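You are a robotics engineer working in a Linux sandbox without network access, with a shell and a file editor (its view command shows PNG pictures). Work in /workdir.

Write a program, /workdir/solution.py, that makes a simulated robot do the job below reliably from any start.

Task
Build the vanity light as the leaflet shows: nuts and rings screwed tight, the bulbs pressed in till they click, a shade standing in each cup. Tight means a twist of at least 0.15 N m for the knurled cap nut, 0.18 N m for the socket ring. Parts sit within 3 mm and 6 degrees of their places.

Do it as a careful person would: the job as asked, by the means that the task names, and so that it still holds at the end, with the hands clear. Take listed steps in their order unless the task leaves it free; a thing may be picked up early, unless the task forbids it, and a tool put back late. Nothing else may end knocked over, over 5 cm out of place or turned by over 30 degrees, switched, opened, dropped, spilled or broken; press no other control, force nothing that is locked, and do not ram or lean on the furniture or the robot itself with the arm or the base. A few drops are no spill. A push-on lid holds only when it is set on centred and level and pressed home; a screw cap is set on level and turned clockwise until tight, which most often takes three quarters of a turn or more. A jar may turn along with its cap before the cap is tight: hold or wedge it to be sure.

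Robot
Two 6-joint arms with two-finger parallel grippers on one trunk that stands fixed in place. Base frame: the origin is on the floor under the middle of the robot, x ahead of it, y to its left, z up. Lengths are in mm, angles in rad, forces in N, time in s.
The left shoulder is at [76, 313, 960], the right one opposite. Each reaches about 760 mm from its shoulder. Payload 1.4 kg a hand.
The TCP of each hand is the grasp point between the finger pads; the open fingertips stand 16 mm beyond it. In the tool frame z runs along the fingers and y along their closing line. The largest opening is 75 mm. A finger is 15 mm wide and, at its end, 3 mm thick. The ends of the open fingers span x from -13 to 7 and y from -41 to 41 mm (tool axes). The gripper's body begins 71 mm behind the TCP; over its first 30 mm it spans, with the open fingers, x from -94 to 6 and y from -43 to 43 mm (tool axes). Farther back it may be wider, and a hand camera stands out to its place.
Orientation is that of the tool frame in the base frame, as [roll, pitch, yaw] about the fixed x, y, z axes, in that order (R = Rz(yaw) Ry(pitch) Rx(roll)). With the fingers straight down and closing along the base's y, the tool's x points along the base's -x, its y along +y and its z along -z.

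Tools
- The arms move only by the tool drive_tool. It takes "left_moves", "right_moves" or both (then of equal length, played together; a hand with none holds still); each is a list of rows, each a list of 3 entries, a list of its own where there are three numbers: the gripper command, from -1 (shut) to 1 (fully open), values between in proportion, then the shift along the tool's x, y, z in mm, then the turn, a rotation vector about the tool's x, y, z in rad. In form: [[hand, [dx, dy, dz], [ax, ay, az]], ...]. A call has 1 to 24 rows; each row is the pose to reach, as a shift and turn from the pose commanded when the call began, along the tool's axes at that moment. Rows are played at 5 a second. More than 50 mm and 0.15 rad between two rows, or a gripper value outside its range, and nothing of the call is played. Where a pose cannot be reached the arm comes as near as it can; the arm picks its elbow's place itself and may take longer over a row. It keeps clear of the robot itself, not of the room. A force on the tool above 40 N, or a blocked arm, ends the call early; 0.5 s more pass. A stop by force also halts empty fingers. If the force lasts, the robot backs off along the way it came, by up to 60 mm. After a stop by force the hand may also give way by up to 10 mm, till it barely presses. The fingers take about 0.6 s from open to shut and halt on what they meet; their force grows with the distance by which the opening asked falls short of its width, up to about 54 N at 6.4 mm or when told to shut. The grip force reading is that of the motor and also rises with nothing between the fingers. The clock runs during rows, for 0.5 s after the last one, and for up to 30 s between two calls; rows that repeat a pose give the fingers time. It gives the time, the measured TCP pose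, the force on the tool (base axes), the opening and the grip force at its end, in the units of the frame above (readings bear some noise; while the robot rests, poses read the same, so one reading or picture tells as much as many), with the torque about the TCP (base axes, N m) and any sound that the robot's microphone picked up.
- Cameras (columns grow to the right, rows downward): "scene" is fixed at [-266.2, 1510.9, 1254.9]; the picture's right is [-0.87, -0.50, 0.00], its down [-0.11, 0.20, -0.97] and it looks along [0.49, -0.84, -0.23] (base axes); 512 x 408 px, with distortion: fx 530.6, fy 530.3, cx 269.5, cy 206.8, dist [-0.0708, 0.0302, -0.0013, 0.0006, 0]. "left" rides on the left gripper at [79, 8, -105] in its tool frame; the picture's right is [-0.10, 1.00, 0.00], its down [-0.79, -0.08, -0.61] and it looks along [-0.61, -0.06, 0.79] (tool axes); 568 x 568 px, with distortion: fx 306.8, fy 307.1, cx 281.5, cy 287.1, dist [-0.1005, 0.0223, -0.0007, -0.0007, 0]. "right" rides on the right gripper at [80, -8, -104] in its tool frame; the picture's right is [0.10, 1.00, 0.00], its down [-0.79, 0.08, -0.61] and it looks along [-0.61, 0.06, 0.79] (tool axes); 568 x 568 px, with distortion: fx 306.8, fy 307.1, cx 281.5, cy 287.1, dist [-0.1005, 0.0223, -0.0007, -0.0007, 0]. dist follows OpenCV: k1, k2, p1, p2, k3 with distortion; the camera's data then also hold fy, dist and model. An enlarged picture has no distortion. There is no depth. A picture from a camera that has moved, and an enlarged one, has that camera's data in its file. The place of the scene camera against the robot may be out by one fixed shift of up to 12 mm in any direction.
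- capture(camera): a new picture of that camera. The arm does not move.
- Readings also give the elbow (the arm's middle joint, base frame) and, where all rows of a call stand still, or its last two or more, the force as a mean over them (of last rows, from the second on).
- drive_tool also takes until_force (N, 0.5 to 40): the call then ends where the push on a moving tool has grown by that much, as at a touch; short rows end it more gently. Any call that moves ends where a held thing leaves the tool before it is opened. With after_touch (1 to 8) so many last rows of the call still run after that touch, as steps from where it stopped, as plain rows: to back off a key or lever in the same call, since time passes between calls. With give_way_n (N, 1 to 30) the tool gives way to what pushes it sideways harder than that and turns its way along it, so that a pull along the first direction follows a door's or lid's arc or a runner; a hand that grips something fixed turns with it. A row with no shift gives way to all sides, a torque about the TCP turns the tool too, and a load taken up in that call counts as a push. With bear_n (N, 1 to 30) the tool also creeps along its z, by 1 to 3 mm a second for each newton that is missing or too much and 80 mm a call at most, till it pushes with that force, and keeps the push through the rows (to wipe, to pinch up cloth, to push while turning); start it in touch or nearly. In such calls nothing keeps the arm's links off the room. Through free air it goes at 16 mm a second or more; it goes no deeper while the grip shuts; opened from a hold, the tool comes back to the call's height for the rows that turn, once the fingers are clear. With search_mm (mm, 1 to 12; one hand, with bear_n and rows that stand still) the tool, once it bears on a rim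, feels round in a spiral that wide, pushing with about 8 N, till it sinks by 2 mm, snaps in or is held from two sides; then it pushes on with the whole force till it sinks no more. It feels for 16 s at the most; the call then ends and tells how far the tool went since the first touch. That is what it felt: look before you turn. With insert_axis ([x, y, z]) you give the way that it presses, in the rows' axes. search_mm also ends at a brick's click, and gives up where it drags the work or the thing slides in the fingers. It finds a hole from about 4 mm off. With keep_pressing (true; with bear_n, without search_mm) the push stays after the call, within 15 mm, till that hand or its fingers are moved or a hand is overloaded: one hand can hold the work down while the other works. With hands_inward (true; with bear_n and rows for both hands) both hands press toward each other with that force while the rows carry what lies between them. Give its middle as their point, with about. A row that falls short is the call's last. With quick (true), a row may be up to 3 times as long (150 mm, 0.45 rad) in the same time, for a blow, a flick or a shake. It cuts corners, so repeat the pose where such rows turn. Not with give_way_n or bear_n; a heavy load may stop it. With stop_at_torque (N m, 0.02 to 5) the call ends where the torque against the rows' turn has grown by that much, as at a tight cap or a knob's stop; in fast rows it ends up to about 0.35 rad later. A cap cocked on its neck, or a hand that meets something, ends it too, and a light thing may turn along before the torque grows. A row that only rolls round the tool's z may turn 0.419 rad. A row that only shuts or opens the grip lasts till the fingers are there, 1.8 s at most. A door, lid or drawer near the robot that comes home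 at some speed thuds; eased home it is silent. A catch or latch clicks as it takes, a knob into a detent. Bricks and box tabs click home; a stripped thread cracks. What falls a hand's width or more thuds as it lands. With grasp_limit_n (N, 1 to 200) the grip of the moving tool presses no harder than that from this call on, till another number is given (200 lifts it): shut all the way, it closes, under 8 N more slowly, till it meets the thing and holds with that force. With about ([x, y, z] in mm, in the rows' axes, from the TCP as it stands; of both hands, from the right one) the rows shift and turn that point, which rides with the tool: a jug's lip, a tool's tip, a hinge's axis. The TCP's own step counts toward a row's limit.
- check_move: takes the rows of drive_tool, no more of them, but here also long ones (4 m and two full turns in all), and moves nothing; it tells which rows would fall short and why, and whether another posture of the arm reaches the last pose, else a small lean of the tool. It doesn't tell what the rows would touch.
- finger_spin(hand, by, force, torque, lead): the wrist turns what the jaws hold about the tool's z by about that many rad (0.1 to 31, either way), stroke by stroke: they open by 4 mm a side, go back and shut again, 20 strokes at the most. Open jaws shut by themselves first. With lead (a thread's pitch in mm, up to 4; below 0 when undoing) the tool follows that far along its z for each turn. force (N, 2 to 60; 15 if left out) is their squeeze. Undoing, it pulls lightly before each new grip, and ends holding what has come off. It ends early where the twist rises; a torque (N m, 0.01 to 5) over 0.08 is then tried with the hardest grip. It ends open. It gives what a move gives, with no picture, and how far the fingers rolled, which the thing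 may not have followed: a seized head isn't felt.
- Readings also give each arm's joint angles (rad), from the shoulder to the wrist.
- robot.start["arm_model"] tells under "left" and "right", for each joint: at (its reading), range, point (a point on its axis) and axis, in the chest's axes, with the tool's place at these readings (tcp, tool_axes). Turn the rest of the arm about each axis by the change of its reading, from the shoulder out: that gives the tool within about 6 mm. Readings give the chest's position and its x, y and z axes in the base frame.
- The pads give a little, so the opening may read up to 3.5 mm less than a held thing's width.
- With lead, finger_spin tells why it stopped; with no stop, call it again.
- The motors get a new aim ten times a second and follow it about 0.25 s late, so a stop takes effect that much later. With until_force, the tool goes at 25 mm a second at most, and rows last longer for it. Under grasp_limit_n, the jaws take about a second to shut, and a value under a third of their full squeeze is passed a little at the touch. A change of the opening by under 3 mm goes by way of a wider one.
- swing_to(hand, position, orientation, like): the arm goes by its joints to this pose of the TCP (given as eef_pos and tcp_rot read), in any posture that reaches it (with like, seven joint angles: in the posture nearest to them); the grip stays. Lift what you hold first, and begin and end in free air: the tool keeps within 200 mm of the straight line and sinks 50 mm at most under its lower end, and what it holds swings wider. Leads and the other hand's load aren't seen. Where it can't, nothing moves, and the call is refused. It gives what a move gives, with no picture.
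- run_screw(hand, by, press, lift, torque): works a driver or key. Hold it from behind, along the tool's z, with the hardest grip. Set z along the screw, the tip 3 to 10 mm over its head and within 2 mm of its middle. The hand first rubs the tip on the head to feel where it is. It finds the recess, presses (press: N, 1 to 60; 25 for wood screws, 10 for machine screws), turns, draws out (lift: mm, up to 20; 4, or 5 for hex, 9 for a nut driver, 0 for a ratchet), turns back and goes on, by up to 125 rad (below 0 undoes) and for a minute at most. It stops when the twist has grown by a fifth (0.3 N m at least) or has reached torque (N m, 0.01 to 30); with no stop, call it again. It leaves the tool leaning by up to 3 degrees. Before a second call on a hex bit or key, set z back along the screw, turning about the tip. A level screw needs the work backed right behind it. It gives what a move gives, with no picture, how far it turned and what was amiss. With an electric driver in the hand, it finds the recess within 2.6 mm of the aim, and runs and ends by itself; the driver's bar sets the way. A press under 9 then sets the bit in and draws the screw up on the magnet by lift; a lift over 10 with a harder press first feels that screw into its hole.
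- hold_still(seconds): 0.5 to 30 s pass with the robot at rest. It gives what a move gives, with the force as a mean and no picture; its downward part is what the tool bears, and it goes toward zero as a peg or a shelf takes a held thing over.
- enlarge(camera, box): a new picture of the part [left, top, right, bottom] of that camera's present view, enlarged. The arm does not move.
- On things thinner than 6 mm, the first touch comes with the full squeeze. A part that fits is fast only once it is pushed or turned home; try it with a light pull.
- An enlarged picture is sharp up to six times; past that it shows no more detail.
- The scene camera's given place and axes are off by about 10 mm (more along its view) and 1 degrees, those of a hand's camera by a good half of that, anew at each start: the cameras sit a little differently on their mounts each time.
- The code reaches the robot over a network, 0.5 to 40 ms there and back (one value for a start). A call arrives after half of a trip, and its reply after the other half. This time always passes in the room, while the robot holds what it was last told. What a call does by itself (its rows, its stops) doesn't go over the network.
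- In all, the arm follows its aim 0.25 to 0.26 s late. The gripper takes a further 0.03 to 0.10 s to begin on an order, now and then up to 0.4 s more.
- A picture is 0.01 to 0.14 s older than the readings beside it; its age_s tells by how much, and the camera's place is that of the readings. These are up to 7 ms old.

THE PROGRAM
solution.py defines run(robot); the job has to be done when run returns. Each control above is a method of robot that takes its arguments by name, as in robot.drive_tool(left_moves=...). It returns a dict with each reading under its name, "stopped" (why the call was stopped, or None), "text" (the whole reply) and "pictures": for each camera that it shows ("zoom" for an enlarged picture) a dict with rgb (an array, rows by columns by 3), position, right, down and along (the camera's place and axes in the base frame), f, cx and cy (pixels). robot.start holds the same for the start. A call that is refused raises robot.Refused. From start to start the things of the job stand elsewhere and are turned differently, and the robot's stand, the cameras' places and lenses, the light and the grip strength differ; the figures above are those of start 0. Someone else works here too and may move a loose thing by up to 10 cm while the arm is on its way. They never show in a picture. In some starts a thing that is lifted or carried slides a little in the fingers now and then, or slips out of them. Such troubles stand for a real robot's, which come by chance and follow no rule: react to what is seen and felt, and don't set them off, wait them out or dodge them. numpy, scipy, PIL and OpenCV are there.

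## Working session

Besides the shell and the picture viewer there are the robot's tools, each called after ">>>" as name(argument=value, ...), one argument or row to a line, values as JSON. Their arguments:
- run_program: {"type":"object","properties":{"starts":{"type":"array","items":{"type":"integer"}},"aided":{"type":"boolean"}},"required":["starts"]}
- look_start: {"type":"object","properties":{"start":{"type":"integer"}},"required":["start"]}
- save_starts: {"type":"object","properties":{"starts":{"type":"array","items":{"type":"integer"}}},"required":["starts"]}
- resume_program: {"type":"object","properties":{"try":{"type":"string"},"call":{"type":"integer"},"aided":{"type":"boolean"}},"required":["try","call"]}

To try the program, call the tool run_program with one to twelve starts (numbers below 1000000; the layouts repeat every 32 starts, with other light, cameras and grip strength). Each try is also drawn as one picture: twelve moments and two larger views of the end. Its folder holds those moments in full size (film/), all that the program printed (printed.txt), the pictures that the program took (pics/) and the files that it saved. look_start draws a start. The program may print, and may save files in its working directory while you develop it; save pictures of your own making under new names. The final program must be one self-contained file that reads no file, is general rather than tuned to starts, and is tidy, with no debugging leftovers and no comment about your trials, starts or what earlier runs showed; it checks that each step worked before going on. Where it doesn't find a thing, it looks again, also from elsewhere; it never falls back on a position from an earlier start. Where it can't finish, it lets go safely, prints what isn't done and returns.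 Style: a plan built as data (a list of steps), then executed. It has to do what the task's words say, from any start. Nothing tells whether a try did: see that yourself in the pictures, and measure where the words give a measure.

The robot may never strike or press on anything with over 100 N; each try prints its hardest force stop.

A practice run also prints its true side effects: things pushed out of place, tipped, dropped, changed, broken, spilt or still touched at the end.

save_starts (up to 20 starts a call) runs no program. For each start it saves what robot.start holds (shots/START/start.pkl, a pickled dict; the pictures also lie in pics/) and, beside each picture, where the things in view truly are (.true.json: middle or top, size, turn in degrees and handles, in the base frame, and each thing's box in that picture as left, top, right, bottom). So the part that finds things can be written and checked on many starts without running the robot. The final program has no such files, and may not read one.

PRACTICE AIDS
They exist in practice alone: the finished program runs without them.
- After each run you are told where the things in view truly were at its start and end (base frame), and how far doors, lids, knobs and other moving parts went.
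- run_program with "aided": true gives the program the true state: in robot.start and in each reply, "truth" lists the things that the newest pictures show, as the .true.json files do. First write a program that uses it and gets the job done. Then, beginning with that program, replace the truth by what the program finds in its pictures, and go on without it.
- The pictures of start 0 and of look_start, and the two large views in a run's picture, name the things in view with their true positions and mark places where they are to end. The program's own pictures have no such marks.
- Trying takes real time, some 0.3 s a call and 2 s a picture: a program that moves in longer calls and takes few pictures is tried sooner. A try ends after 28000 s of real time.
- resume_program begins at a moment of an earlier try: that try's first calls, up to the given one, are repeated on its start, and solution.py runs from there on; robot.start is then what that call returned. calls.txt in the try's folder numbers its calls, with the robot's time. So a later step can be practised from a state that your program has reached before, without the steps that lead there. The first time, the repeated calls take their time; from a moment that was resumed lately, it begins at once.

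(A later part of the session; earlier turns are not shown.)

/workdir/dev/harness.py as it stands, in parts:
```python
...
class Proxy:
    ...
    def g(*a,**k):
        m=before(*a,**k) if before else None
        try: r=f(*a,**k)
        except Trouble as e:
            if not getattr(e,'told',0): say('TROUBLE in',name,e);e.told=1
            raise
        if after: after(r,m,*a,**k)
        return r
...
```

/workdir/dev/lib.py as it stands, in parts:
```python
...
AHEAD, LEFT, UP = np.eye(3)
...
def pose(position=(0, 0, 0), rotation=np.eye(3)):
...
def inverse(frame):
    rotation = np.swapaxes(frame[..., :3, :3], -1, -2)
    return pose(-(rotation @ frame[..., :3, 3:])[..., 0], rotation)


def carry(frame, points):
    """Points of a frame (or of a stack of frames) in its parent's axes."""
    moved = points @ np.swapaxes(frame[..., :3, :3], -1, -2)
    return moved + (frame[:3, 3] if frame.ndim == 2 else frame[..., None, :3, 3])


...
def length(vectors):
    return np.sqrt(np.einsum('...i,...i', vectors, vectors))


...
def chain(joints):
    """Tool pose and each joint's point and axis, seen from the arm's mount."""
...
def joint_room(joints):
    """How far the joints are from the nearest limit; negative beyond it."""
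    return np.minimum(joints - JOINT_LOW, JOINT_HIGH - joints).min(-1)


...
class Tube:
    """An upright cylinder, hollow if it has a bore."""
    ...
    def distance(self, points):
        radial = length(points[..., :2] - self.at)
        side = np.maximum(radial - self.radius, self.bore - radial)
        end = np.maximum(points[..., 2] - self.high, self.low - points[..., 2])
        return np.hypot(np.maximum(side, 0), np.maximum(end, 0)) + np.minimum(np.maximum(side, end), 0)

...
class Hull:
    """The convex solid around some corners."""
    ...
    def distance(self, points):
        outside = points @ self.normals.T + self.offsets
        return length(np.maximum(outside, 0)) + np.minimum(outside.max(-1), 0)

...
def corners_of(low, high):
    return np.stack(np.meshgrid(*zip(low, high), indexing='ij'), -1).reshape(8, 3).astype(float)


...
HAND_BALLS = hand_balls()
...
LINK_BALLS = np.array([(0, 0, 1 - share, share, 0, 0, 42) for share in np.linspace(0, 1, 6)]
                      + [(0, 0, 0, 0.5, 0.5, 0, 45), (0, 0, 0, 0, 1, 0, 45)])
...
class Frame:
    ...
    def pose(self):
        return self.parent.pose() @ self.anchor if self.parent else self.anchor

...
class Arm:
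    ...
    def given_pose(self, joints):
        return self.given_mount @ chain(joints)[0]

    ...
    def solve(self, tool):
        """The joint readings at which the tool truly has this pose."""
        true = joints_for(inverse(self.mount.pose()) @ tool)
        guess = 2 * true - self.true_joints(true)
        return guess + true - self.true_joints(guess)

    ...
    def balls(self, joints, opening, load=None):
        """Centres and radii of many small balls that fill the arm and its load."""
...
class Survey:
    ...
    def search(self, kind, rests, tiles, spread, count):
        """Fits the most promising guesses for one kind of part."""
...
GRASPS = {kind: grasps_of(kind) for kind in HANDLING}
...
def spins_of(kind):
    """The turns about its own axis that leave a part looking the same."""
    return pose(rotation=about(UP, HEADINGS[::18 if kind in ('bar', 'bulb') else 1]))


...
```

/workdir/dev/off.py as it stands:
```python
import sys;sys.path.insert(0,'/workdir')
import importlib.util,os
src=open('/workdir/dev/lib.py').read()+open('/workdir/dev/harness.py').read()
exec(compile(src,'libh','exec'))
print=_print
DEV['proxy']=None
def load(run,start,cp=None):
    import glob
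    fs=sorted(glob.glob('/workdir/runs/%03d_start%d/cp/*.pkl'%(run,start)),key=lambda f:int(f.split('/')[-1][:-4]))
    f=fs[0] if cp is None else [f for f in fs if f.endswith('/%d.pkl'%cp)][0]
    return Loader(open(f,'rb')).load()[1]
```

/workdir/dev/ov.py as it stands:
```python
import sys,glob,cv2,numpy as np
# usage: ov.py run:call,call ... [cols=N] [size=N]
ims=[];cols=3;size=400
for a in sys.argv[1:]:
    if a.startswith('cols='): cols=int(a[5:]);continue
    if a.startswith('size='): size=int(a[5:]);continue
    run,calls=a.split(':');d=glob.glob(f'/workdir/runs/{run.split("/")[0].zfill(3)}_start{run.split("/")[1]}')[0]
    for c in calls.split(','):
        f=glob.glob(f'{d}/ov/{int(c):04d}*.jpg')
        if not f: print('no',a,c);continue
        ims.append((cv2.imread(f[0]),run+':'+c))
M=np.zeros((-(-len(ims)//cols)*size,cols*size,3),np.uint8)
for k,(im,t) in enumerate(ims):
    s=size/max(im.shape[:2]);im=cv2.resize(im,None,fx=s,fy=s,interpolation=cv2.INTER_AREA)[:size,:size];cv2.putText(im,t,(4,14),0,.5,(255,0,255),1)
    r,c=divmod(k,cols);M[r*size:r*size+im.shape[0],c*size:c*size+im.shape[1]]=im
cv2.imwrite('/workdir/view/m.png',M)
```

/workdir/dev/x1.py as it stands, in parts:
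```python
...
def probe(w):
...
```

View /workdir/view/m.png

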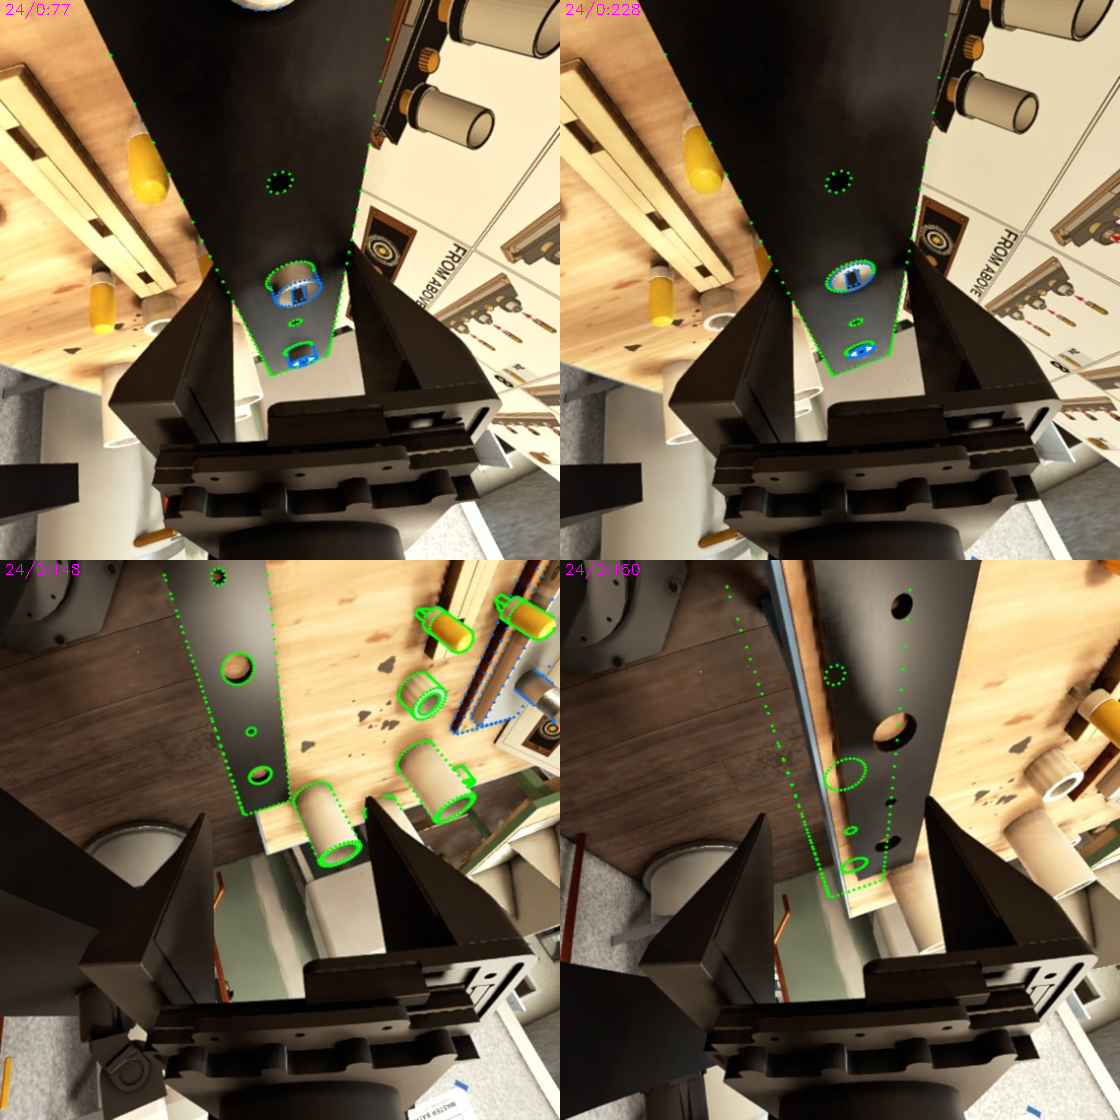

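```bash
cd /workdir; for r in 021 022 023 024; do for d in runs/${r}_start*; do echo == $d; awk '/STEP 1 /{exit} />> (lowered|seat)/' $d/log.txt | sed 's/\[ */[/g; s/  */ /g' | awk '{s="";for(i=1;i<=NF;i++){if($i=="foot")s=$(i+1)"/"$(i+3)};printf "%s ",s}END{print ""}'; done; done
cat > dev/q1.py <<'E'
exec(open('/workdir/dev/off.py').read())
w=load(24,0,40);s=w.scene;arm=s.arms[0]
G,c=GRASPS['bar']
i=np.argwhere(np.abs(G[...,:3,3]-[-4.04,-1.79,11.75]).max(-1)<0.02)[0];g=G[tuple(i)];print(g.round(2))
s.things=[t for t in s.things if t.kind!='bar']
for spin in spins_of('bar'):
  for z in (30,38,44):
    T=s.base.pose()@pose((0,0,z))@spin@g
    q=arm.solve(T)
    if joint_room(q)<0: continue
    for op in (56,72):
      C,R=arm.balls(q[None],op);C=C[0]
      out=[]
      for t in s.things:
        d=t.shape.distance(carry(inverse(t.pose()),C))-R
        k=d.argmin()
        if d[k]<25: out.append((t.kind,round(d[k],1),carry(inverse(T),C[k]).round(0),carry(inverse(s.base.pose()),C[k]).round(0)))
      print(z,op,q.round(2),out)
E
python3 dev/q1.py
```

```text
== runs/021_start2
  
== runs/021_start4
     
== runs/022_start0

== runs/022_start1
  
== runs/022_start2
  
== runs/022_start5
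  
== runs/023_start0
81/1 81/1 81/0 81/0 81/0 44/2 44/2 43/2 
== runs/023_start1
81/0 81/1 81/1 80/2 
== runs/023_start2
31/0 30/0 
== runs/023_start5
30/0 30/0 39/1 39/0 59/1 59/0 71/1 67/0 71/0 67/0 
== runs/024_start0
71/1 55/0 44/1 44/1 44/0 44/0 44/0 44/0 44/0 44/0 43/1 44/0 80/1 61/0 49/1 45/1 44/1 45/0 45/0 44/1 44/0 45/0 45/0 45/0 
== runs/024_start1
80/1 66/0 50/0 33/0 30/0 30/0 
== runs/024_start2
75/2 59/1 43/0 30/0 30/0 
== runs/024_start5
74/2 59/1 42/0 30/0 30/0 
[[-0.92  0.    0.39 -4.04]
 [ 0.1   0.97  0.24 -1.79]
 [-0.38  0.26 -0.89 11.75]
 [ 0.    0.    0.    1.  ]]
30 56 [-0.48  1.2  -0.79 -0.84 -0.24 -1.1 ] [('base', np.float64(-3.3), array([  81.,   -0., -108.]), array([-121.,  -19.,  107.])), ('bulb', np.float64(23.0), array([-29., -37., -10.]), array([ 19., -43.,  52.])), ('bulb', np.float64(12.7), array([  7., -44., -29.]), array([-22., -50.,  54.])), ('table', np.float64(16.9), array([  7., -31.,  16.]), array([ -4., -27.,  17.]))]
30 72 [-0.48  1.2  -0.79 -0.84 -0.24 -1.1 ] [('base', np.float64(-3.3), array([  81.,   -0., -108.]), array([-121.,  -19.,  107.])), ('bulb', np.float64(23.0), array([-29., -36., -10.]), array([ 19., -42.,  52.])), ('bulb', np.float64(12.6), array([  7., -36., -29.]), array([-22., -43.,  56.])), ('table', np.float64(14.9), array([  7., -39.,  16.]), array([ -4., -35.,  15.]))]
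38 56 [-0.48  1.19 -0.8  -0.82 -0.24 -1.1 ] [('base', np.float64(-0.1), array([  7., -28.,  16.]), array([ -4., -24.,  26.])), ('bulb', np.float64(15.6), array([  7., -40., -19.]), array([-18., -44.,  54.])), ('table', np.float64(24.9), array([  7., -31.,  16.]), array([ -4., -27.,  25.]))]
38 72 [-0.48  1.19 -0.8  -0.82 -0.24 -1.1 ] [('base', np.float64(3.6), array([  81.,   -0., -108.]), array([-121.,  -19.,  115.])), ('bulb', np.float64(15.9), array([  7., -48., -19.]), array([-18., -52.,  52.])), ('table', np.float64(22.9), array([  7., -39.,  16.]), array([ -4., -35.,  23.]))]
44 56 [-0.48  1.18 -0.81 -0.8  -0.24 -1.1 ] [('base', np.float64(2.6), array([  7., -28.,  16.]), array([ -4., -24.,  32.])), ('bulb', np.float64(18.1), array([  7., -40., -19.]), array([-18., -44.,  60.]))]
44 72 [-0.48  1.18 -0.81 -0.8  -0.24 -1.1 ] [('base', np.float64(7.7), array([  7., -36.,  16.]), array([ -4., -32.,  30.])), ('bulb', np.float64(18.2), array([  7., -45., -10.]), array([-14., -47.,  50.]))]
```

```bash
cd /workdir; W=200 dev/lg 24 5 40 9999 "  see|  mv|CHECKP|scene|lower" | head -120
```

```text
 40 59.1 >> missing ['cup'] 
 78 139.3 >> missing [] 
 78 139.3 STEP 0 put on the bar at +0 mm
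 78 139.3 fetch bar 0.0
 78 139.3 >> choice right 4.24 34.38 [45.34 -0 19.66] 
 78 139.3 pick right bar(325,-28,739) 
 79 148.6 check_around right 
 82 150.5 TROUBLE in pick the bar is not where it should be
 82 150.5 PRINT put on the bar at +0 mm: the bar is not where it should be
 82 150.5 withdraw right
 83 152.1 grip r (86.1,) 75.20 0.00
 85 158.4 withdraw left
 86 159.1 grip l (89.2,) 75.20 0.10
 86 159.1 take_stock 
 123 217.0 >> missing [] 
 123 217.0 fetch bar 0.0
 123 217.0 >> choice right 4.00 34.38 [45.34 -0 19.66] 
 123 217.0 pick right bar(313,23,740) 
 124 223.7 check_around right 
 130 229.0 >> grasp [2.28 -0.11 0.94 -0.01 -0.15 -0.11] 
 131 230.4 grip r (0 50) 55.40 52.60
 135 234.9 enter right 
 139 246.0 >> dragged 1 [0.5 0.43 -7.72 0.1 -6.31 -0.07] [-0.9 0.1 1.6] 
 140 248.9 >> righted [0.93 -1.32 -11.15 -1.65 -0.17 -0.26] 
 141 248.9 >> entered [0.47 -1.07 -12.14 -1.9 -0.09 -0.16] [-0.07 0.94 -0.34] TRUE [0 -1] foot 74 tilt 2 yaw -90 BEL [0.5 -0.9] 79.3
 144 257.8 let_go right 73.600000000
 146 261.2 check_seat right bar(536,-26,769) 
 147 261.2 >> seat [0.11 -0.08 0.17] TRUE [0 0] foot 30 tilt 0 yaw -90 BEL [-0 -0.1] 30.0
 147 261.2 STEP 1 put on the nut at -55 mm
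 147 261.2 fetch nut -55.0
 147 261.2 >> choice right 1.36 42.97 [-5.36 -3.09 19.48] 
 147 261.2 pick right nut(693,-306,740) 
 148 265.4 check_around right 
 154 270.5 >> grasp [-1.24 0.2 -7.79 0.11 0.63 0.13] 
 155 272.2 grip r (0 35) 21.90 30.10
 160 278.9 enter right 
 164 291.2 >> dragged 1 [2 5.95 -0.47 5.22 -10.77 -0.26] [-3.3 -1.8 5.9] 
 165 294.1 >> righted [-1.37 11.73 -8.12 0.5 0.33 0.82] 
 166 294.1 >> entered [-1.57 14.13 -5.9 0.78 0.15 1.05] [0.9 0.42 -0.13] TRUE [-2 69] foot 41 tilt 2 yaw -32 BEL [-2 69] 43.6
 166 294.1 let_go right 16.5
 168 296.8 check_seat right nut(536,28,785) 
 169 296.8 TROUBLE in check_seat the nut is not where it should be
 169 296.8 PRINT put on the nut at -55 mm: the nut is not where it should be
 169 296.8 withdraw right
 170 298.0 grip r (52.9,) 52.60 0.10
 172 304.5 withdraw left
 173 305.2 grip l (89.2,) 75.20 0.10
 173 305.2 take_stock 
 210 363.9 >> missing ['nut'] 
 248 443.4 >> missing ['nut'] 
 286 514.9 >> missing [] 
 286 514.9 fetch nut -55.0
 286 514.9 >> choice right 0.76 42.97 [-3.98 -4.74 19.48] 
 286 514.9 pick right nut(398,181,739) 
 287 532.9 check_around right 
 294 538.2 >> grasp [1.46 -1.92 -2.09 -0.19 0.2 -0.27] 
 295 539.5 grip r (0 35) 22.20 30.40
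 300 543.9 enter right 
 304 555.9 >> dragged 1 [7.81 7.23 4.76 6.07 -11.92 -0.88] [-4.3 -3.6 6.4] 
 305 558.9 >> righted [16.77 13.7 6.14 1.15 -2.41 -0.57] 
 306 558.9 >> entered [17.28 13.91 6.99 1.24 -2.43 -0.6 ] [0.91 0.4 -0.12] TRUE [16 68] foot 56 tilt 3 yaw -107 BEL [16.4 68.7] 56.5
 311 572.1 >> dragged 1.40 [0.57 2.09 -5.9 5.58 -11.17 0.34] [-3.2 -3.4 6.9] 
 312 575.0 >> righted [-0.53 1.15 -5.44 -0.6 -0.2 -0.38] 
 313 575.0 >> entered [0.78 0.42 -5.53 -0.75 0.03 -0.53] [0.9 0.4 -0.18] TRUE [0 55] foot 45 tilt 0 yaw -106 BEL [0.3 55.5] 44.0
 313 575.0 let_go right 16.5
 315 577.7 check_seat right nut(536,28,785) 
 316 577.7 >> seat [0.65 0.94 1.61] TRUE [0 55] foot 45 tilt 0 yaw -106 BEL [0.6 55.5] 46.6
 316 577.7 STEP 3 put on the nut at +55 mm
 316 577.7 fetch nut 55.0
 316 577.7 TROUBLE in fetch the nut cannot be brought to its place
 316 577.7 PRINT put on the nut at +55 mm: the nut cannot be brought to its place
 316 577.7 withdraw right
 317 579.9 grip r (53.0,) 53.20 0.10
 319 586.2 withdraw left
 320 586.9 grip l (89.2,) 75.20 0.10
 320 586.9 take_stock 
 357 645.3 >> missing [] 
 357 645.3 fetch nut 55.0
 357 645.3 TROUBLE in fetch the nut cannot be brought to its place
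 357 645.3 PRINT put on the nut at +55 mm: the nut cannot be brought to its place
 357 645.3 withdraw right
 358 650.8 grip r (88.9,) 74.90 0.10
 359 653.6 withdraw left
 360 654.3 grip l (89.2,) 75.20 0.10
 360 654.3 take_stock 
 397 713.6 >> missing ['nut'] 
 435 793.0 >> missing ['nut'] 
 475 886.1 >> missing ['nut'] 
 475 886.1 fetch nut 55.0
 475 886.1 TROUBLE in fetch no nut is in sight
 475 886.1 PRINT put on the nut at +55 mm: no nut is in sight
```

```bash
cd /workdir; W=260 dev/lg 24 5 147 169 "CHECKP|scene|lower"; W=260 dev/lg 24 5 295 313 "CHECKP|scene|lower";python3 dev/ov.py 24/5:151,153,157,160,162,166,302,306,309 cols=3 size=400; ls runs/024_start5/ov | awk -F. '$1>=148 && $1<170 || $1>295&&$1<316' | tr '\n' ' '
```

```text
 147 261.2 see r wide bas0.68 bar0.78
 147 261.2 >> seat [0.11 -0.08 0.17] TRUE [0 0] foot 30 tilt 0 yaw -90 BEL [-0 -0.1] 30.0
 147 261.2 STEP 1 put on the nut at -55 mm
 147 261.2 fetch nut -55.0
 147 261.2 >> choice right 1.36 42.97 [-5.36 -3.09 19.48] 
 147 261.2 pick right nut(693,-306,740) 
 148 265.4 mv r 14 at [689 -310 891] asked [-434 215 -439 -216 -167 -697] err [-1 5 -6 -0 0 -0] [0.8 -0.4 -0.7] lag [5 16 -13 15 -11 -11] F [-8.4 0.1 0.2] w 39.40
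 148 265.4 check_around right 
 149 265.4 see r wide sha0.86 nut0.73
 150 267.2 mv r 4 at [686 -311 799] asked [1 20 318 -336 -0 0] err [-0 3 -1 10 1 1] [-2.2 0.1 -2.2] lag [5 18 14 -25 -1 -1] F [2.4 -0.8 0.4] w 39.40
 151 267.2 see r zoom nut0.56
 152 269.1 mv r 5 at [691 -307 769] asked [7 57 30 -107 -2 -6] err [1 -9 7 -1 -3 -3] [0.2 0.2 3.3] lag [4 30 6 -14 -8 -8] F [-1.7 -0.3 1.8] w 39.40
 153 269.1 see r zoom nut0.57
 154 270.5 mv r 3 at [690 -307 767] asked [0 17 0 0 0 0] err [-0 -15 5 -3 -1 1] [2.2 -0.4 7.7] lag [0 36 -8 3 1 -1] F [-2.4 0.1 3.0] w 39.40
 154 270.5 >> grasp [-1.24 0.2 -7.79 0.11 0.63 0.13] 
 155 272.2 grip r (0 35) 21.90 30.10
 156 274.1 mv r 4 at [687 -307 800] asked [0 -64 -35 99 -0 -0] err [-0 7 2 4 0 -0] [-2.2 -0.1 -5 ] lag [0 -35 -22 9 1 0] F [-0.5 -0.2 -2.9] w 21.90
 157 274.1 see r zoom nut0.61
 158 278.9 mv r 18 at [525 28 829] asked [737 -377 592 -304 -593 -700] err [7 -3 14 2 4 -4] [-6.3 1.5 -3.7] lag [-3 23 -2 -19 -15 -7] F [1.3 0.5 1.2] w 21.90
 159 278.9 see r wide bas0.53
 160 278.9 see r zoom bas0.73 nut0.60
 160 278.9 enter right 
 161 282.2 mv r 11 at [524 22 816] asked [8 -58 299 -461 -53 22] err [0 5 4 5 1 1] [-2.3 -1.6 -5 ] lag [4 -33 8 -23 -13 10] F [4.6 2.6 -3.4] w 21.90
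 162 282.2 see r zoom bas0.47 nut0.62
 164 291.2 >> dragged 1 [2 5.95 -0.47 5.22 -10.77 -0.26] [-3.3 -1.8 5.9] 
 165 294.1 >> righted [-1.37 11.73 -8.12 0.5 0.33 0.82] 
 166 294.1 see r zoom bas0.48 nut0.32
 166 294.1 >> entered [-1.57 14.13 -5.9 0.78 0.15 1.05] [0.9 0.42 -0.13] TRUE [-2 69] foot 41 tilt 2 yaw -32 BEL [-2 69] 43.6
 166 294.1 let_go right 16.5
 168 296.8 mv r 3 at [529 40 824] asked [-1 -31 -15 46 1 1] err [-2 -0 1 4 1 1] [-0.4 -1.3 -0.7] lag [-3 -27 -20 11 10 10] F [0.1 0.1 -3.3] w 38.90
 168 296.8 check_seat right nut(536,28,785) 
 169 296.8 see r zoom bas0.57 nut0.09
 169 296.8 see r zoom nut0.19
 169 296.8 TROUBLE in check_seat the nut is not where it should be
 169 296.8 PRINT put on the nut at -55 mm: the nut is not where it should be
 169 296.8 withdraw right
 295 539.5 grip r (0 35) 22.20 30.40
 296 541.2 mv r 4 at [394 177 797] asked [-2 -84 -18 102 1 1] err [-2 6 4 -1 2 1] [-0.5 -1.9 -4.4] lag [-3 -34 -24 14 8 10] F [-0.5 -0.2 -3.1] w 22.20
 297 541.2 see r zoom nut0.64
 298 543.9 mv r 9 at [529 26 827] asked [-331 -70 -7 113 -128 -133] err [1 0 1 8 6 4] [-2.4 -0.2 -1.7] lag [-5 19 -21 4 5 7] F [-6.9 -3.6 -0.9] w 22.20
 299 543.9 see r wide bas0.55
 300 543.9 see r zoom bas0.59 nut0.58
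 300 543.9 enter right 
 301 547.0 mv r 10 at [526 24 817] asked [14 -61 294 -429 -46 11] err [2 0 -3 5 -5 1] [-0.2 0.2 0.2] lag [2 -29 15 -24 -7 10] F [5.1 2.8 -1.4] w 22.20
 302 547.0 see r zoom bas0.50 nut0.52
 304 555.9 >> dragged 1 [7.81 7.23 4.76 6.07 -11.92 -0.88] [-4.3 -3.6 6.4] 
 305 558.9 >> righted [16.77 13.7 6.14 1.15 -2.41 -0.57] 
 306 558.9 see r zoom bas0.63 nut0.50
 306 558.9 >> entered [17.28 13.91 6.99 1.24 -2.43 -0.6 ] [0.91 0.4 -0.12] TRUE [16 68] foot 56 tilt 3 yaw -107 BEL [16.4 68.7] 56.5
 307 560.6 mv r 3 at [546 39 820] asked [-0 -14 -8 22 0 0] err [1 9 0 0 -4 -0] [-1.1 -0.7 -5.1] lag [-1 -37 -20 12 4 0] F [0.1 -0.6 -3.9] w 22.20
 308 563.2 mv r 8 at [523 22 811] asked [9 -130 373 -401 -19 22] err [-2 7 2 5 2 2] [-1.6 -2.2 -5.4] lag [6 -36 10 -24 -13 9] F [5.5 3.0 -2.9] w 22.20
 309 563.2 see r zoom bas0.55 nut0.54
 311 572.1 >> dragged 1.40 [0.57 2.09 -5.9 5.58 -11.17 0.34] [-3.2 -3.4 6.9] 
 312 575.0 >> righted [-0.53 1.15 -5.44 -0.6 -0.2 -0.38] 
 313 575.0 see r zoom bas0.64 nut0.71
 313 575.0 >> entered [0.78 0.42 -5.53 -0.75 0.03 -0.53] [0.9 0.4 -0.18] TRUE [0 55] foot 45 tilt 0 yaw -106 BEL [0.3 55.5] 44.0
 313 575.0 let_go right 16.5
0149.jpg 0151.jpg 0153.jpg 0157.jpg 0159.jpg 0160.jpg 0162.jpg 0166.jpg 0169.jpg 0297.jpg 0299.jpg 0300.jpg 0302.jpg 0306.jpg 0309.jpg 0313.jpg 
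```

```bash
cd /workdir; W=200 dev/lg 24 1 400 9999 "  see|  mv|CHECKP|scene|lower|>> back|>> turned|let_go|check_" | tail -75
```

```text
(no output)
```

```bash
cd /workdir; grep -c . runs/024_start1/log.txt; W=200 dev/lg 24 1 0 9999 "  see|  mv|CHECKP|scene|lower|>> back|>> turned|let_go|check_|check_move|REFUSED" | tail -95
```

```text
491
 115 218.0 >> righted [4.1 5.97 -1.02 0.51 -1.65 -0.04] 
 116 218.0 >> entered [3.71 6.98 -0.65 0.55 -1.73 0.09] [0.93 0.23 -0.28] TRUE [1 -49] foot 50 tilt 2 yaw -50 BEL [3.2 -48.1] 48.9
 121 231.2 >> dragged 1.40 [0.32 1.47 -2.44 3.39 -10.96 0.38] [-4.1 -1.7 7.0] 
 122 234.1 >> righted [5.15 7.16 -1.17 0.44 -1.32 -0.03] 
 123 234.1 >> entered [4.5 8.04 -1.1 0.46 -1.24 0.09] [0.93 0.23 -0.29] TRUE [2 -47] foot 50 tilt 1 yaw -50 BEL [4 -47] 48.4
 128 247.4 >> dragged 1.20 [0.09 -0.19 -2.47 3.03 -10.71 0.21] [-5.0 -4.2 7.5] 
 129 250.3 >> righted [2.78 -0.2 -5.8 -0.43 -0.94 -0.2 ] 
 130 250.3 >> entered [3.52 0.11 -4.82 -0.46 -1.27 -0.15] [0.93 0.22 -0.29] TRUE [0 -55] foot 45 tilt 0 yaw -52 BEL [3 -54.8] 44.7
 133 253.0 >> seat [0.4 0.81 1.51] TRUE [0 -55] foot 45 tilt 0 yaw -52 BEL [0.6 -54.8] 46.5
 133 253.0 STEP 5 put on the sleeve at +0 mm
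 133 253.0 fetch sleeve 0.0
 133 253.0 >> choice left 0.15 25.78 [-4.31 -0.76 20.95] 
 133 253.0 pick left sleeve(510,356,739) 
 141 266.5 >> grasp [-0.25 -0.83 0.14 0.01 0.02 -0.11] 
 142 267.8 grip l (0 35) 28.90 33.60
 147 272.9 enter left 
 151 284.6 >> dragged 1 [2.04 -0.22 -10.09 -4.8 -7.1 0.15] [-1.4 1.0 1.8] 
 152 287.5 >> righted [0.38 -1.05 -10.49 -0.27 0.6 -0.28] 
 153 287.5 >> entered [1.09 -0.69 -10.11 -0.18 0.46 -0.24] [0.73 -0.5 -0.47] TRUE [0 1] foot 82 tilt 1 yaw 129 BEL [1.3 -0.6] 81.3
 159 299.6 >> seat [-1.05 -0.31 0.18] TRUE [-1 0] foot 39 tilt 0 yaw 128 BEL [-1 0.5] 38.9
 159 299.6 STEP 8 put on the cup at +0 mm
 159 299.6 fetch cup 0.0
 159 299.6 >> choice left 0.38 34.38 [-5.34 0 20.16] 
 159 299.6 pick left cup(620,358,739) 
 167 312.7 >> grasp [-1.17 -1.4 -2.41 -0.17 0.39 -0.07] 
 168 314.3 grip l (0 35) 56.40 30.20
 173 320.0 enter left 
 177 331.7 >> dragged 1 [3.79 -1.1 -9.16 -5.16 -7.3 0.13] [-0.8 -0.2 1.4] 
 178 334.6 >> righted [2.77 -2.06 -9.49 -0.33 0.48 -0.45] 
 179 334.6 >> entered [3.24 -1.53 -9.48 -0.32 0.27 -0.38] [0.79 -0.53 -0.31] TRUE [0 1] foot 83 tilt 1 yaw -5 BEL [3.4 -1.5] 81.9
 184 343.6 >> seat [-1.05 0.16 0.35] TRUE [-1 1] foot 59 tilt 0 yaw -5 BEL [-0.8 0.7] 58.8
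 184 343.6 STEP 11 put on the ring at +0 mm
 184 343.6 fetch ring 0.0
 184 343.6 >> choice left 0.36 25.78 [-4.38 0 32.95] 
 184 343.6 pick left ring(428,38,739) 
 192 352.9 >> grasp [-0.34 -1.56 -0.66 0.13 0.05 -0.12] 
 193 354.9 grip l (0 35) 31.90 30.70
 198 359.6 enter left 
 202 370.9 >> dragged 1 [-0.55 1.69 -11.17 -3.61 -4.88 -0.06] [-2.3 0.2 2.3] 
 203 373.9 >> righted [-1.85 1.06 -8.26 -0.41 0.56 -0.32] 
 204 373.9 >> entered [-1.38 0.82 -9.13 0.19 1.37 -0.35] [0.73 -0.5 -0.46] TRUE [0 1] foot 82 tilt 1 yaw -152 BEL [-1 0.8] 82.3
 208 379.7 >> seat [0.33 -0.32 0.07] TRUE [0 0] foot 67 tilt 0 yaw -152 BEL [0.2 -0.4] 67.1
 208 379.7 STEP 12 screw tight the ring at +0 mm
 210 382.7 >> start [0.75 0.3 66.83] TRUE [0 0] foot 67 tilt 0 yaw -152 BEL [0.3 -0.7] 66.8
 212 388.7 >> stroke left 1.92 0.02 [-0.43 -0 -0.9 ] 
 233 485.9 tighten left 0.02
 234 486.8 grip l (0 200) 31.90 51.40
 235 487.8 >> tighten 0.11 
 236 488.7 >> tighten 0.42 
 240 493.7 >> seat [-0.2 -0 2.12] TRUE [0 0] foot 63 tilt 0 yaw -161 BEL [0 0.2] 64.4
 240 493.7 STEP 17 put on the bulb at +0 mm
 240 493.7 fetch bulb 0.0
 240 493.7 >> choice right 0.60 42.97 [-2.12 5.81 38.48] 
 240 493.7 pick right bulb(243,286,739) 
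 249 513.5 >> grasp [0.85 -0.64 -2.5 -0.05 0.02 -0.09] 
 250 515.0 grip r (0 20) 14.80 19.80
 255 520.3 enter right 
 259 532.0 >> dragged 1 [-0.64 2.82 -1.93 5.47 -5.25 0.19] [1.1 0.4 1.8] 
 260 534.9 >> righted [4.49 5.6 -0.58 1.04 -0.91 -0.21] 
 261 534.9 >> entered [4.61 5.04 -0 0.81 -0.36 -0.4 ] [0.91 0.4 -0.13] TRUE [5 4] foot 92 tilt 2 yaw -131 BEL [4.6 4.7] 91.4
 266 548.0 >> dragged 1.40 [-0.46 3.55 -1.91 5.84 -5.49 0.51] [0.6 -0.5 1.6] 
 267 550.9 >> righted [4.29 7.38 -0.5 1.08 -0.67 0.06] 
 268 550.9 >> entered [4.28 7.34 -0.52 1.01 -0.61 -0.06] [0.9 0.41 -0.12] TRUE [5 6] foot 92 tilt 2 yaw -131 BEL [4.1 6.9] 90.9
 273 564.0 >> dragged 1.20 [0.36 3.77 -0.49 6.32 -6.05 0.47] [0.7 1.1 1.7] 
 274 566.9 >> righted [4.98 7.08 -0.07 0.98 -0.83 0.02] 
 275 566.9 >> entered [4.7 6.96 -0.1 0.82 -0.44 -0.1 ] [0.9 0.41 -0.12] TRUE [6 5] foot 92 tilt 3 yaw -131 BEL [4.6 6.6] 91.3
 280 580.0 >> dragged 1.20 [-0.58 3.15 -1.27 6.01 -5.95 0.31] [0.6 0.3 2.2] 
 281 582.9 >> righted [5.24 6.54 0.04 1.04 -1.17 -0.1 ] 
 282 582.9 >> entered [5.14 6.48 0.01 0.95 -1 -0.25] [0.9 0.41 -0.11] TRUE [6 5] foot 92 tilt 3 yaw -131 BEL [4.8 6.1] 91.4
 283 584.6 TROUBLE in enter the bulb did not go on
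 283 584.6 PRINT put on the bulb at +0 mm: the bulb did not go on
 283 584.6 withdraw right
 284 586.1 set_down right
 292 614.6 withdraw left
 293 615.5 grip l (56.8,) 56.90 0.00
 293 615.5 take_stock 
 330 674.0 >> missing [] 
 330 674.0 fetch bulb 0.0
 330 674.0 >> choice right 0.34 42.97 [-4.74 3.98 38.48] 
 330 674.0 pick right bulb(232,225,739) 
 333 686.7 TEXT drive_tool None right hand out of reach approached as far as the arm can: row 2 (row 2: the arm would meet the robot's body; short by 8.0 mm and 0.0 rad)
 333 686.7 TROUBLE in follow the right arm was stopped: out of reach
 333 686.7 PRINT put on the bulb at +0 mm: the right arm was stopped: out of reach
 333 686.7 withdraw right
 334 687.6 grip r (45.3,) 45.20 0.00
 337 695.7 withdraw left
 338 696.4 grip l (88.7,) 74.70 0.00
 338 696.4 take_stock 
 375 754.5 >> missing [] 
 375 754.5 fetch bulb 0.0
 375 754.5 >> choice right 0.34 42.97 [-4.74 3.98 38.48] 
 375 754.5 pick right bulb(232,224,739) 
 378 767.0 TEXT drive_tool None right hand out of reach approached as far as the arm can: row 3 (row 3: the arm would meet the robot's body; short by 14.0 mm and 0.0 rad)
 378 767.0 TROUBLE in follow the right arm was stopped: out of reach
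 378 767.0 PRINT put on the bulb at +0 mm: the right arm was stopped: out of reach
```

```bash
cd /workdir; W=200 dev/lg 24 1 240 262 "  mv|CHECKP|scene|lower|check_move|REFUSED" | grep see; python3 dev/ov.py 24/1:243,245,247,252,255,257,261 24/2:225,227,234,237,239 cols=4 size=330; python3 - <<'E'
import pickle,collections,re
o=pickle.load(open('/workdir/runs/024_start1/probe.pkl','rb'))
print(len(o));print(collections.Counter(re.sub(r'[-\d.]+','#',t)[:230] for q,t in o).most_common(12))
E
```

```text
 240 493.7 see l zoom bas0.36 rin0.60
 244 508.3 see r wide cup0.62 sle0.79 bul0.56
 246 510.1 see r zoom bul0.55
 248 512.1 see r zoom bul0.60
 252 516.7 see r zoom bul0.45
 254 520.3 see r wide bas0.69
 255 520.3 see r zoom bas0.47 bul0.46
 257 523.0 see r zoom bas0.46 bul0.50
 261 534.9 see r zoom bas0.43 bul0.44
no 24/1:243,245,247,252,255,257,261 243
no 24/1:243,245,247,252,255,257,261 245
no 24/1:243,245,247,252,255,257,261 247
360
[('every row is in reach', 195), ('left hand would fall short: row # (row #: the arm would meet the other arm; short by # mm and # rad; no clear posture reaches the last pose from here)', 53), ('left hand would fall short: row # (row #: the arm would meet the other arm; short by # mm and # rad; no clear posture reaches the last pose from here; it does with the tool turned by [#, #, #] rad about the base axes)', 40), ("left hand would fall short: row # (row #: the arm would meet the robot's body; short by # mm and # rad; no clear posture reaches the last pose from here)", 34), ("left hand would fall short: row # (row #: the arm would meet the robot's body; short by # mm and # rad; no clear posture reaches the last pose from here; it does with the tool turned by [#, #, #] rad about the base axes)", 29), ('left hand would fall short: row #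 (row #: the arm would meet the other arm; short by # mm and # rad; another posture of the arm reaches the last pose)', 5), ("left hand would fall short: row # (row #: the arm would meet the robot's body; short by # mm and # rad; another posture of the arm reaches the last pose)", 4)]
```

View /workdir/view/m.png

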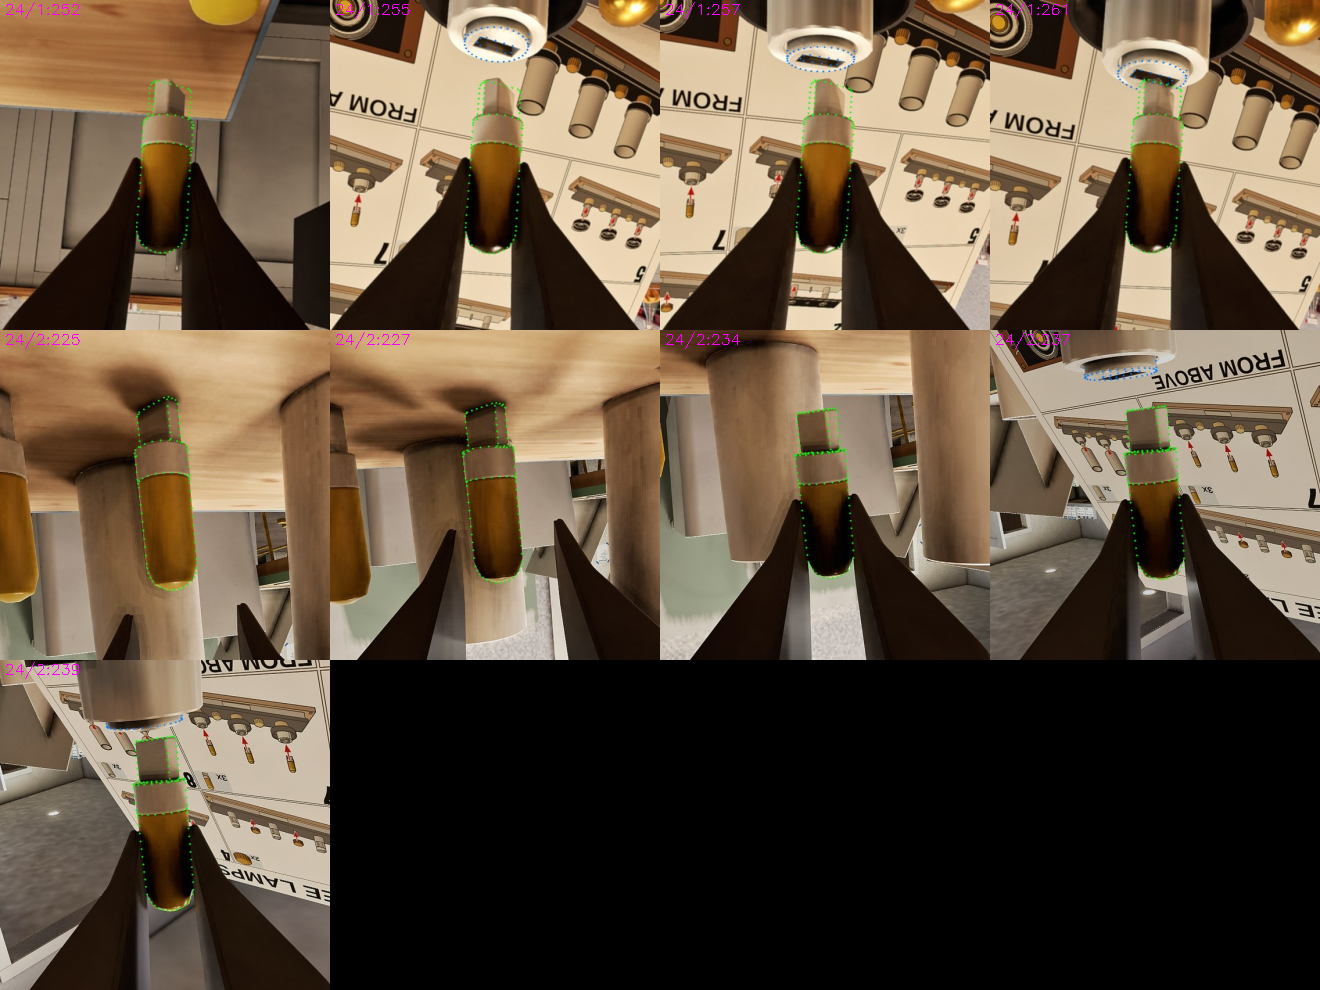

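```bash
cd /workdir; cat > dev/q2.py <<'E'
exec(open('/workdir/dev/off.py').read())
w=load(24,1,None);arm=w.scene.arms[0]
o=pickle.load(open('/workdir/runs/024_start1/probe.pkl','rb'))
import re
rows=[]
for q,t in o:
    lab=0 if 'every' in t else 1 if 'body' in t else 2
    T=arm.given_pose(q);tool,pts,_=chain(q)
    hand=np.vstack([HAND_BALLS[:,:3]+np.outer(HAND_BALLS[:,4],LEFT)*37.5])
    C=carry(arm.given_mount,np.vstack([LINK_BALLS[:,:6]@pts,carry(tool,hand)]));R=np.r_[LINK_BALLS[:,6],HAND_BALLS[:,3]]
    m=re.search(r'short by ([\d.]+)',t)
    rows.append((lab,C,R,T,float(m.group(1)) if m else 0,q))
ok=[r for r in rows if r[0]==0];bad=[r for r in rows if r[0]==1];oth=[r for r in rows if r[0]==2]
best=[]
for X in range(100,260,10):
  for Z in range(780,1100,20):
    for Y in (100,200,300,400,500):
      H=Hull(corners_of((-200,-Y,0),(X,Y,Z)))
      a=np.array([(H.distance(r[1])-r[2]).min() for r in ok]);b=np.array([(H.distance(r[1])-r[2]).min() for r in bad])
      best.append(((a<0).sum()+(b>0).sum(),(a<0).sum(),(b>0).sum(),X,Y,Z))
print(sorted(best)[:12])
print('other arm',np.array([r[3][:3,3] for r in oth]).min(0),np.array([r[3][:3,3] for r in oth]).max(0))
for r in sorted(bad,key=lambda r:r[4])[:22]:
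    k=(r[1][:,0]-r[2]).argmin();print(r[4],r[3][:3,3].round(0),r[3][:3,2].round(1),r[1][k].round(0),r[2][k],r[5].round(1))
E
python3 dev/q2.py
```

```text
[(np.int64(17), np.int64(3), np.int64(14), 160, 500, 860), (np.int64(18), np.int64(4), np.int64(14), 170, 500, 840), (np.int64(18), np.int64(8), np.int64(10), 170, 500, 860), (np.int64(19), np.int64(1), np.int64(18), 160, 500, 840), (np.int64(22), np.int64(0), np.int64(22), 150, 500, 860), (np.int64(22), np.int64(5), np.int64(17), 170, 400, 860), (np.int64(22), np.int64(11), np.int64(11), 180, 500, 840), (np.int64(23), np.int64(2), np.int64(21), 160, 400, 860), (np.int64(24), np.int64(2), np.int64(22), 170, 400, 840), (np.int64(25), np.int64(9), np.int64(16), 160, 400, 880), (np.int64(25), np.int64(15), np.int64(10), 160, 500, 880), (np.int64(26), np.int64(0), np.int64(26), 150, 500, 840)]
other arm [ 153.   -149.86  751.88] [ 329.07  144.6   949.24]
3.0 [ 237.  296.  813.] [ 0.  -0.1 -1. ] [   63.   301.  1223.] 42.0 [ 0.4 -0.1  1.1 -1.  -0.1  1.3]
5.0 [ 231.  106.  811.] [ 0.2 -0.4 -0.9] [   66.   294.  1224.] 42.0 [-0.8 -0.   1.1 -1.5 -0.2 -0.4]
8.0 [ 201.  434.  833.] [ 0.4 -0.2 -0.9] [   45.   280.  1220.] 42.0 [ 0.9 -0.2  1.  -0.9 -0.4 -1.4]
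9.0 [ 206.  327.  807.] [-0.2 -0.5 -0.8] [  170.   381.  1197.] 42.0 [ 0.6  0.5  0.8 -0.7 -0.3  0.5]
12.0 [ 216.   90.  799.] [ 0.1 -0.1 -1. ] [  115.   226.  1214.] 42.0 [-0.9  0.3  0.7 -1.1  0.   0. ]
17.0 [ 186.   71.  783.] [ 0.  0. -1.] [  119.   220.  1212.] 42.0 [-0.9  0.3  0.8 -1.1  0.   1.3]
19.0 [ 203.  225.  821.] [ 0.2  0.3 -0.9] [   32.   321.  1218.] 42.0 [-0.6 -0.2  1.1 -0.8  0.4  1.7]
22.0 [ 199.  326.  837.] [-0.1  0.1 -1. ] [ -19.  272. 1203.] 42.0 [ 0.3 -0.4  1.1 -0.7  0.1  1.8]
23.0 [ 166.  314.  922.] [-0.   0.3 -1. ] [ -84.  282. 1166.] 42.0 [ 0.1 -0.7  0.9 -0.2  0.3  1.6]
23.0 [ 188.  244.  849.] [ 0.2 -0.8 -0.6] [    0.   274.  1210.] 42.0 [ 0.4 -0.3  1.2 -0.6 -0.9 -1.9]
23.0 [ 243.  248.  753.] [ 0.2  0.  -1. ] [  125.   283.  1220.] 42.0 [-0.3  0.2  1.1 -1.5  0.1  0.4]
23.0 [ 275.  434.  764.] [ 0.3  0.1 -1. ] [  130.   345.  1216.] 42.0 [ 0.6  0.2  1.  -1.5 -0.1 -0.2]
25.0 [ 243.  176.  928.] [ 0.6 -0.4 -0.7] [ -87.  402. 1134.] 42.0 [-0.6 -0.9  1.1 -1.1  0.   0. ]
25.0 [ 175.  359.  816.] [-0.5 -0.1 -0.9] [  176.   345.  1202.] 42.0 [ 0.4  0.4  0.7 -0.6  0.1 -0.1]
28.0 [ 152.  299.  893.] [ 0.3  0.3 -0.9] [-133.  355. 1105.] 42.0 [-0.3 -1.   1.1 -0.4  0.3  0.9]
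28.0 [ 186.  122.  852.] [ 0.1 -0.6 -0.7] [ -25.  380. 1186.] 42.0 [-0.8 -0.5  1.3 -1.4 -0.4 -0.5]
28.0 [ 203.  129.  778.] [ 0.3 -0.1 -0.9] [   81.   273.  1224.] 42.0 [-0.9  0.1  1.1 -1.5  0.2  0.5]
29.0 [ 219.  206.  947.] [ 0.7 -0.2 -0.7] [ -91.  439. 1098.] 42.0 [-0.7 -1.   1.1 -0.8  0.3  0.3]
30.0 [ 182.  394.  858.] [ 0.1 -0.1 -1. ] [  -6.  264. 1206.] 42.0 [ 0.5 -0.4  1.  -0.7 -0.1 -1.4]
30.0 [ 200.  279.  805.] [-0.  -0.2 -1. ] [   55.   298.  1223.] 42.0 [ 0.4 -0.1  1.2 -1.  -0.2  1.1]
31.0 [ 163.    5.  865.] [ 0.8 -0.4 -0.5] [  50.   62.  981.] 45.0 [-1.6  0.   1.1 -1.7  0.9  0.8]
31.0 [192. -40. 828.] [-0.4 -0.4 -0.8] [  159.   188.  1190.] 42.0 [-0.8  0.5  0.5 -1.  -0.6  1.6]
```

```bash
cd /workdir; cat >> dev/q2.py <<'E'
print('----')
H=Hull(corners_of((-200,-500,0),(170,500,865)))
def feats(r):
    q=r[5];tool,pts,_=chain(q);P=carry(arm.given_mount,pts)
    C,R=r[1][6:],r[2][6:]
    a,b=P[1],P[2];t=np.clip((C-a)@(b-a)/((b-a)@(b-a)),0,1)
    up=(length(C-a-t[:,None]*(b-a))-R).min()
    cyl=(Tube(1,860,1000,at=(60,300)).distance(C)-R).min()
    d=H.distance(r[1])-r[2]
    return d.min(),up,cyl,r[1][d.argmin()].round(0)
for name,rs in (('bad',bad),('ok',ok)):
    F=[feats(r) for r in rs]
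    for r,f in zip(rs,F):
        if (name=='bad' and f[0]>-3) or (name=='ok' and (f[0]<0 or f[2]<60)): print(name,r[4],r[3][:3,3].round(0),np.round(f[:3]),f[3],r[5].round(1))
E
python3 dev/q2.py | sed -n '/----/,$p'; python3 - <<'E'
import pickle
s=pickle.load(open('/workdir/shots/0/start.pkl','rb'))
print(s['arm_model']['left'])
E
```

```text
----
bad 36.0 [ 241.  325.  933.] [ 56.  26.  40.] [ 107.  339.  941.] [ 0.4 -1.1  1.2 -0.9 -0.4 -0.3]
bad 28.0 [ 152.  299.  893.] [ 11.  19.  34.] [ 128.  332.  876.] [-0.3 -1.   1.1 -0.4  0.3  0.9]
bad 55.0 [ 215.  213.  856.] [  5.  41.  38.] [ 173.  183.  869.] [-0.5 -0.6  1.2 -1.1 -0.1 -0.1]
bad 29.0 [ 219.  206.  947.] [ 75.  22.  39.] [  91.  248.  960.] [-0.7 -1.   1.1 -0.8  0.3  0.3]
bad 53.0 [ 151.  304.  885.] [  3.  12.  25.] [ 127.  337.  868.] [-0.5 -1.   1.2 -0.3  0.5  1.2]
bad 23.0 [ 166.  314.  922.] [ 40.  29.  43.] [ 126.  306.  905.] [ 0.1 -0.7  0.9 -0.2  0.3  1.6]
bad 25.0 [ 243.  176.  928.] [ 56.  50.  66.] [ 131.  250.  941.] [-0.6 -0.9  1.1 -1.1  0.   0. ]
bad 74.0 [ 200.  295.  859.] [  7.  34.  13.] [ 177.  253.  864.] [ 0.1 -0.9  1.3 -0.9 -0.2 -0.3]
bad 37.0 [ 162.  239.  913.] [ 31.   8.   2.] [ 135.  208.  896.] [-0.5 -0.6  0.9 -0.5 -0.  -0.1]
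bad 94.0 [ 194.  432.  931.] [ 44.  37.  46.] [  77.  365.  929.] [ 1.1 -1.1  1.2 -0.9 -0.5 -0.4]
ok 0 [ 292.  143.  896.] [ -7. 155. 169.] [ 164.  105.  878.] [-1.  -0.1  1.  -1.2  1.   1.1]
ok 0 [ 199.  206.  879.] [ -2.  98. 131.] [ 159.  200.  863.] [-0.9  0.3  0.5 -0.4  0.2 -0.4]
ok 0 [ 267.  345.  809.] [ -0. 116. 113.] [ 170.  270.  853.] [-0.1 -0.   1.1 -1.1  0.2 -1.8]
ok 0 [ 166.   42.  879.] [ -4. 120. 133.] [ 133.   18.  861.] [-1.2 -0.2  1.  -1.3  0.1  0.2]
ok 0 [ 217.    0.  751.] [ -6. 193. 226.] [ 164.   33.  853.] [-0.7  0.6  0.9 -1.9 -1.  -1.1]
ok 0 [ 270.  417.  800.] [-16. 181. 176.] [ 154.  476.  807.] [ 1.   0.4  0.8 -1.  -0.5  1.1]
ok 0 [ 226.  277.  807.] [ -7. 127. 107.] [ 163.  169.  843.] [-0.6  0.1  1.  -1.   0.2 -1. ]
ok 0 [ 218.  435.  826.] [ -4. 141. 143.] [ 164.  427.  861.] [ 0.5 -0.   0.9 -0.9  0.5  1.7]
ok 0 [156. -13. 893.] [-12. 134. 145.] [ 175.  119.  872.] [-1.  -0.2  1.2 -1.9 -0.6 -0.4]
ok 0 [ 173.  392.  894.] [ 13.  46.  53.] [ 134.  405.  878.] [ 0.8 -0.3  0.9 -0.6  0.   0.3]
ok 0 [ 230.  218.  837.] [ -4. 100. 108.] [ 115.  163.  881.] [-0.7 -0.4  1.2 -1.1  0.5  1.1]
ok 0 [ 205.  411.  789.] [ -3. 119. 144.] [ 167.  430.  779.] [ 0.7  0.6  0.5 -0.6 -0.   0.1]
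ok 0 [ 164.  267.  916.] [ 34.  49.  45.] [ 129.  247.  899.] [-0.4 -0.7  0.9 -0.4 -0.1 -0.6]
ok 0 [ 165.  451.  877.] [ -5. 102. 120.] [ 140.  418.  860.] [ 1.  -0.3  0.9 -0.6 -0.3 -1.5]
{'at': [-0.68417, 0.07889, 0.0, 1.69175, 1.37061, 1.57411, -0.67597], 'range': [[-2.58309, 3.01942], [-1.53589, 2.05949], [0.0, 0.0], [0.03491, 3.05433], [-1.53589, 1.53589], [0.03491, 3.10669], [-2.05949, 2.05949]], 'point': [[60.0, 300.0, -40.9], [75.5, 312.6, 0.0], [75.5, 312.6, 0.0], [91.6, 325.8, 263.2], [286.9, 485.1, 273.4], [317.5, 510.1, 199.4], [286.9, 485.2, 164.1]], 'axis': [[0.0, 0.0, -1.0], [-0.6321, 0.7749, 0.0], [0.0, 0.0, 0.0], [-0.6321, 0.7749, 0.0], [-0.6321, 0.7749, 0.0], [0.7749, 0.6321, 0.0004], [0.0019, -0.0029, 1.0]], 'slides': [False, False, False, False, False, False, False], 'tcp': [242.6, 485.2, 33.2], 'tool_axes': [[-1.0, -0.0083, 0.0018], [-0.0083, 1.0, 0.0029], [-0.0019, 0.0029, -1.0]]}
```

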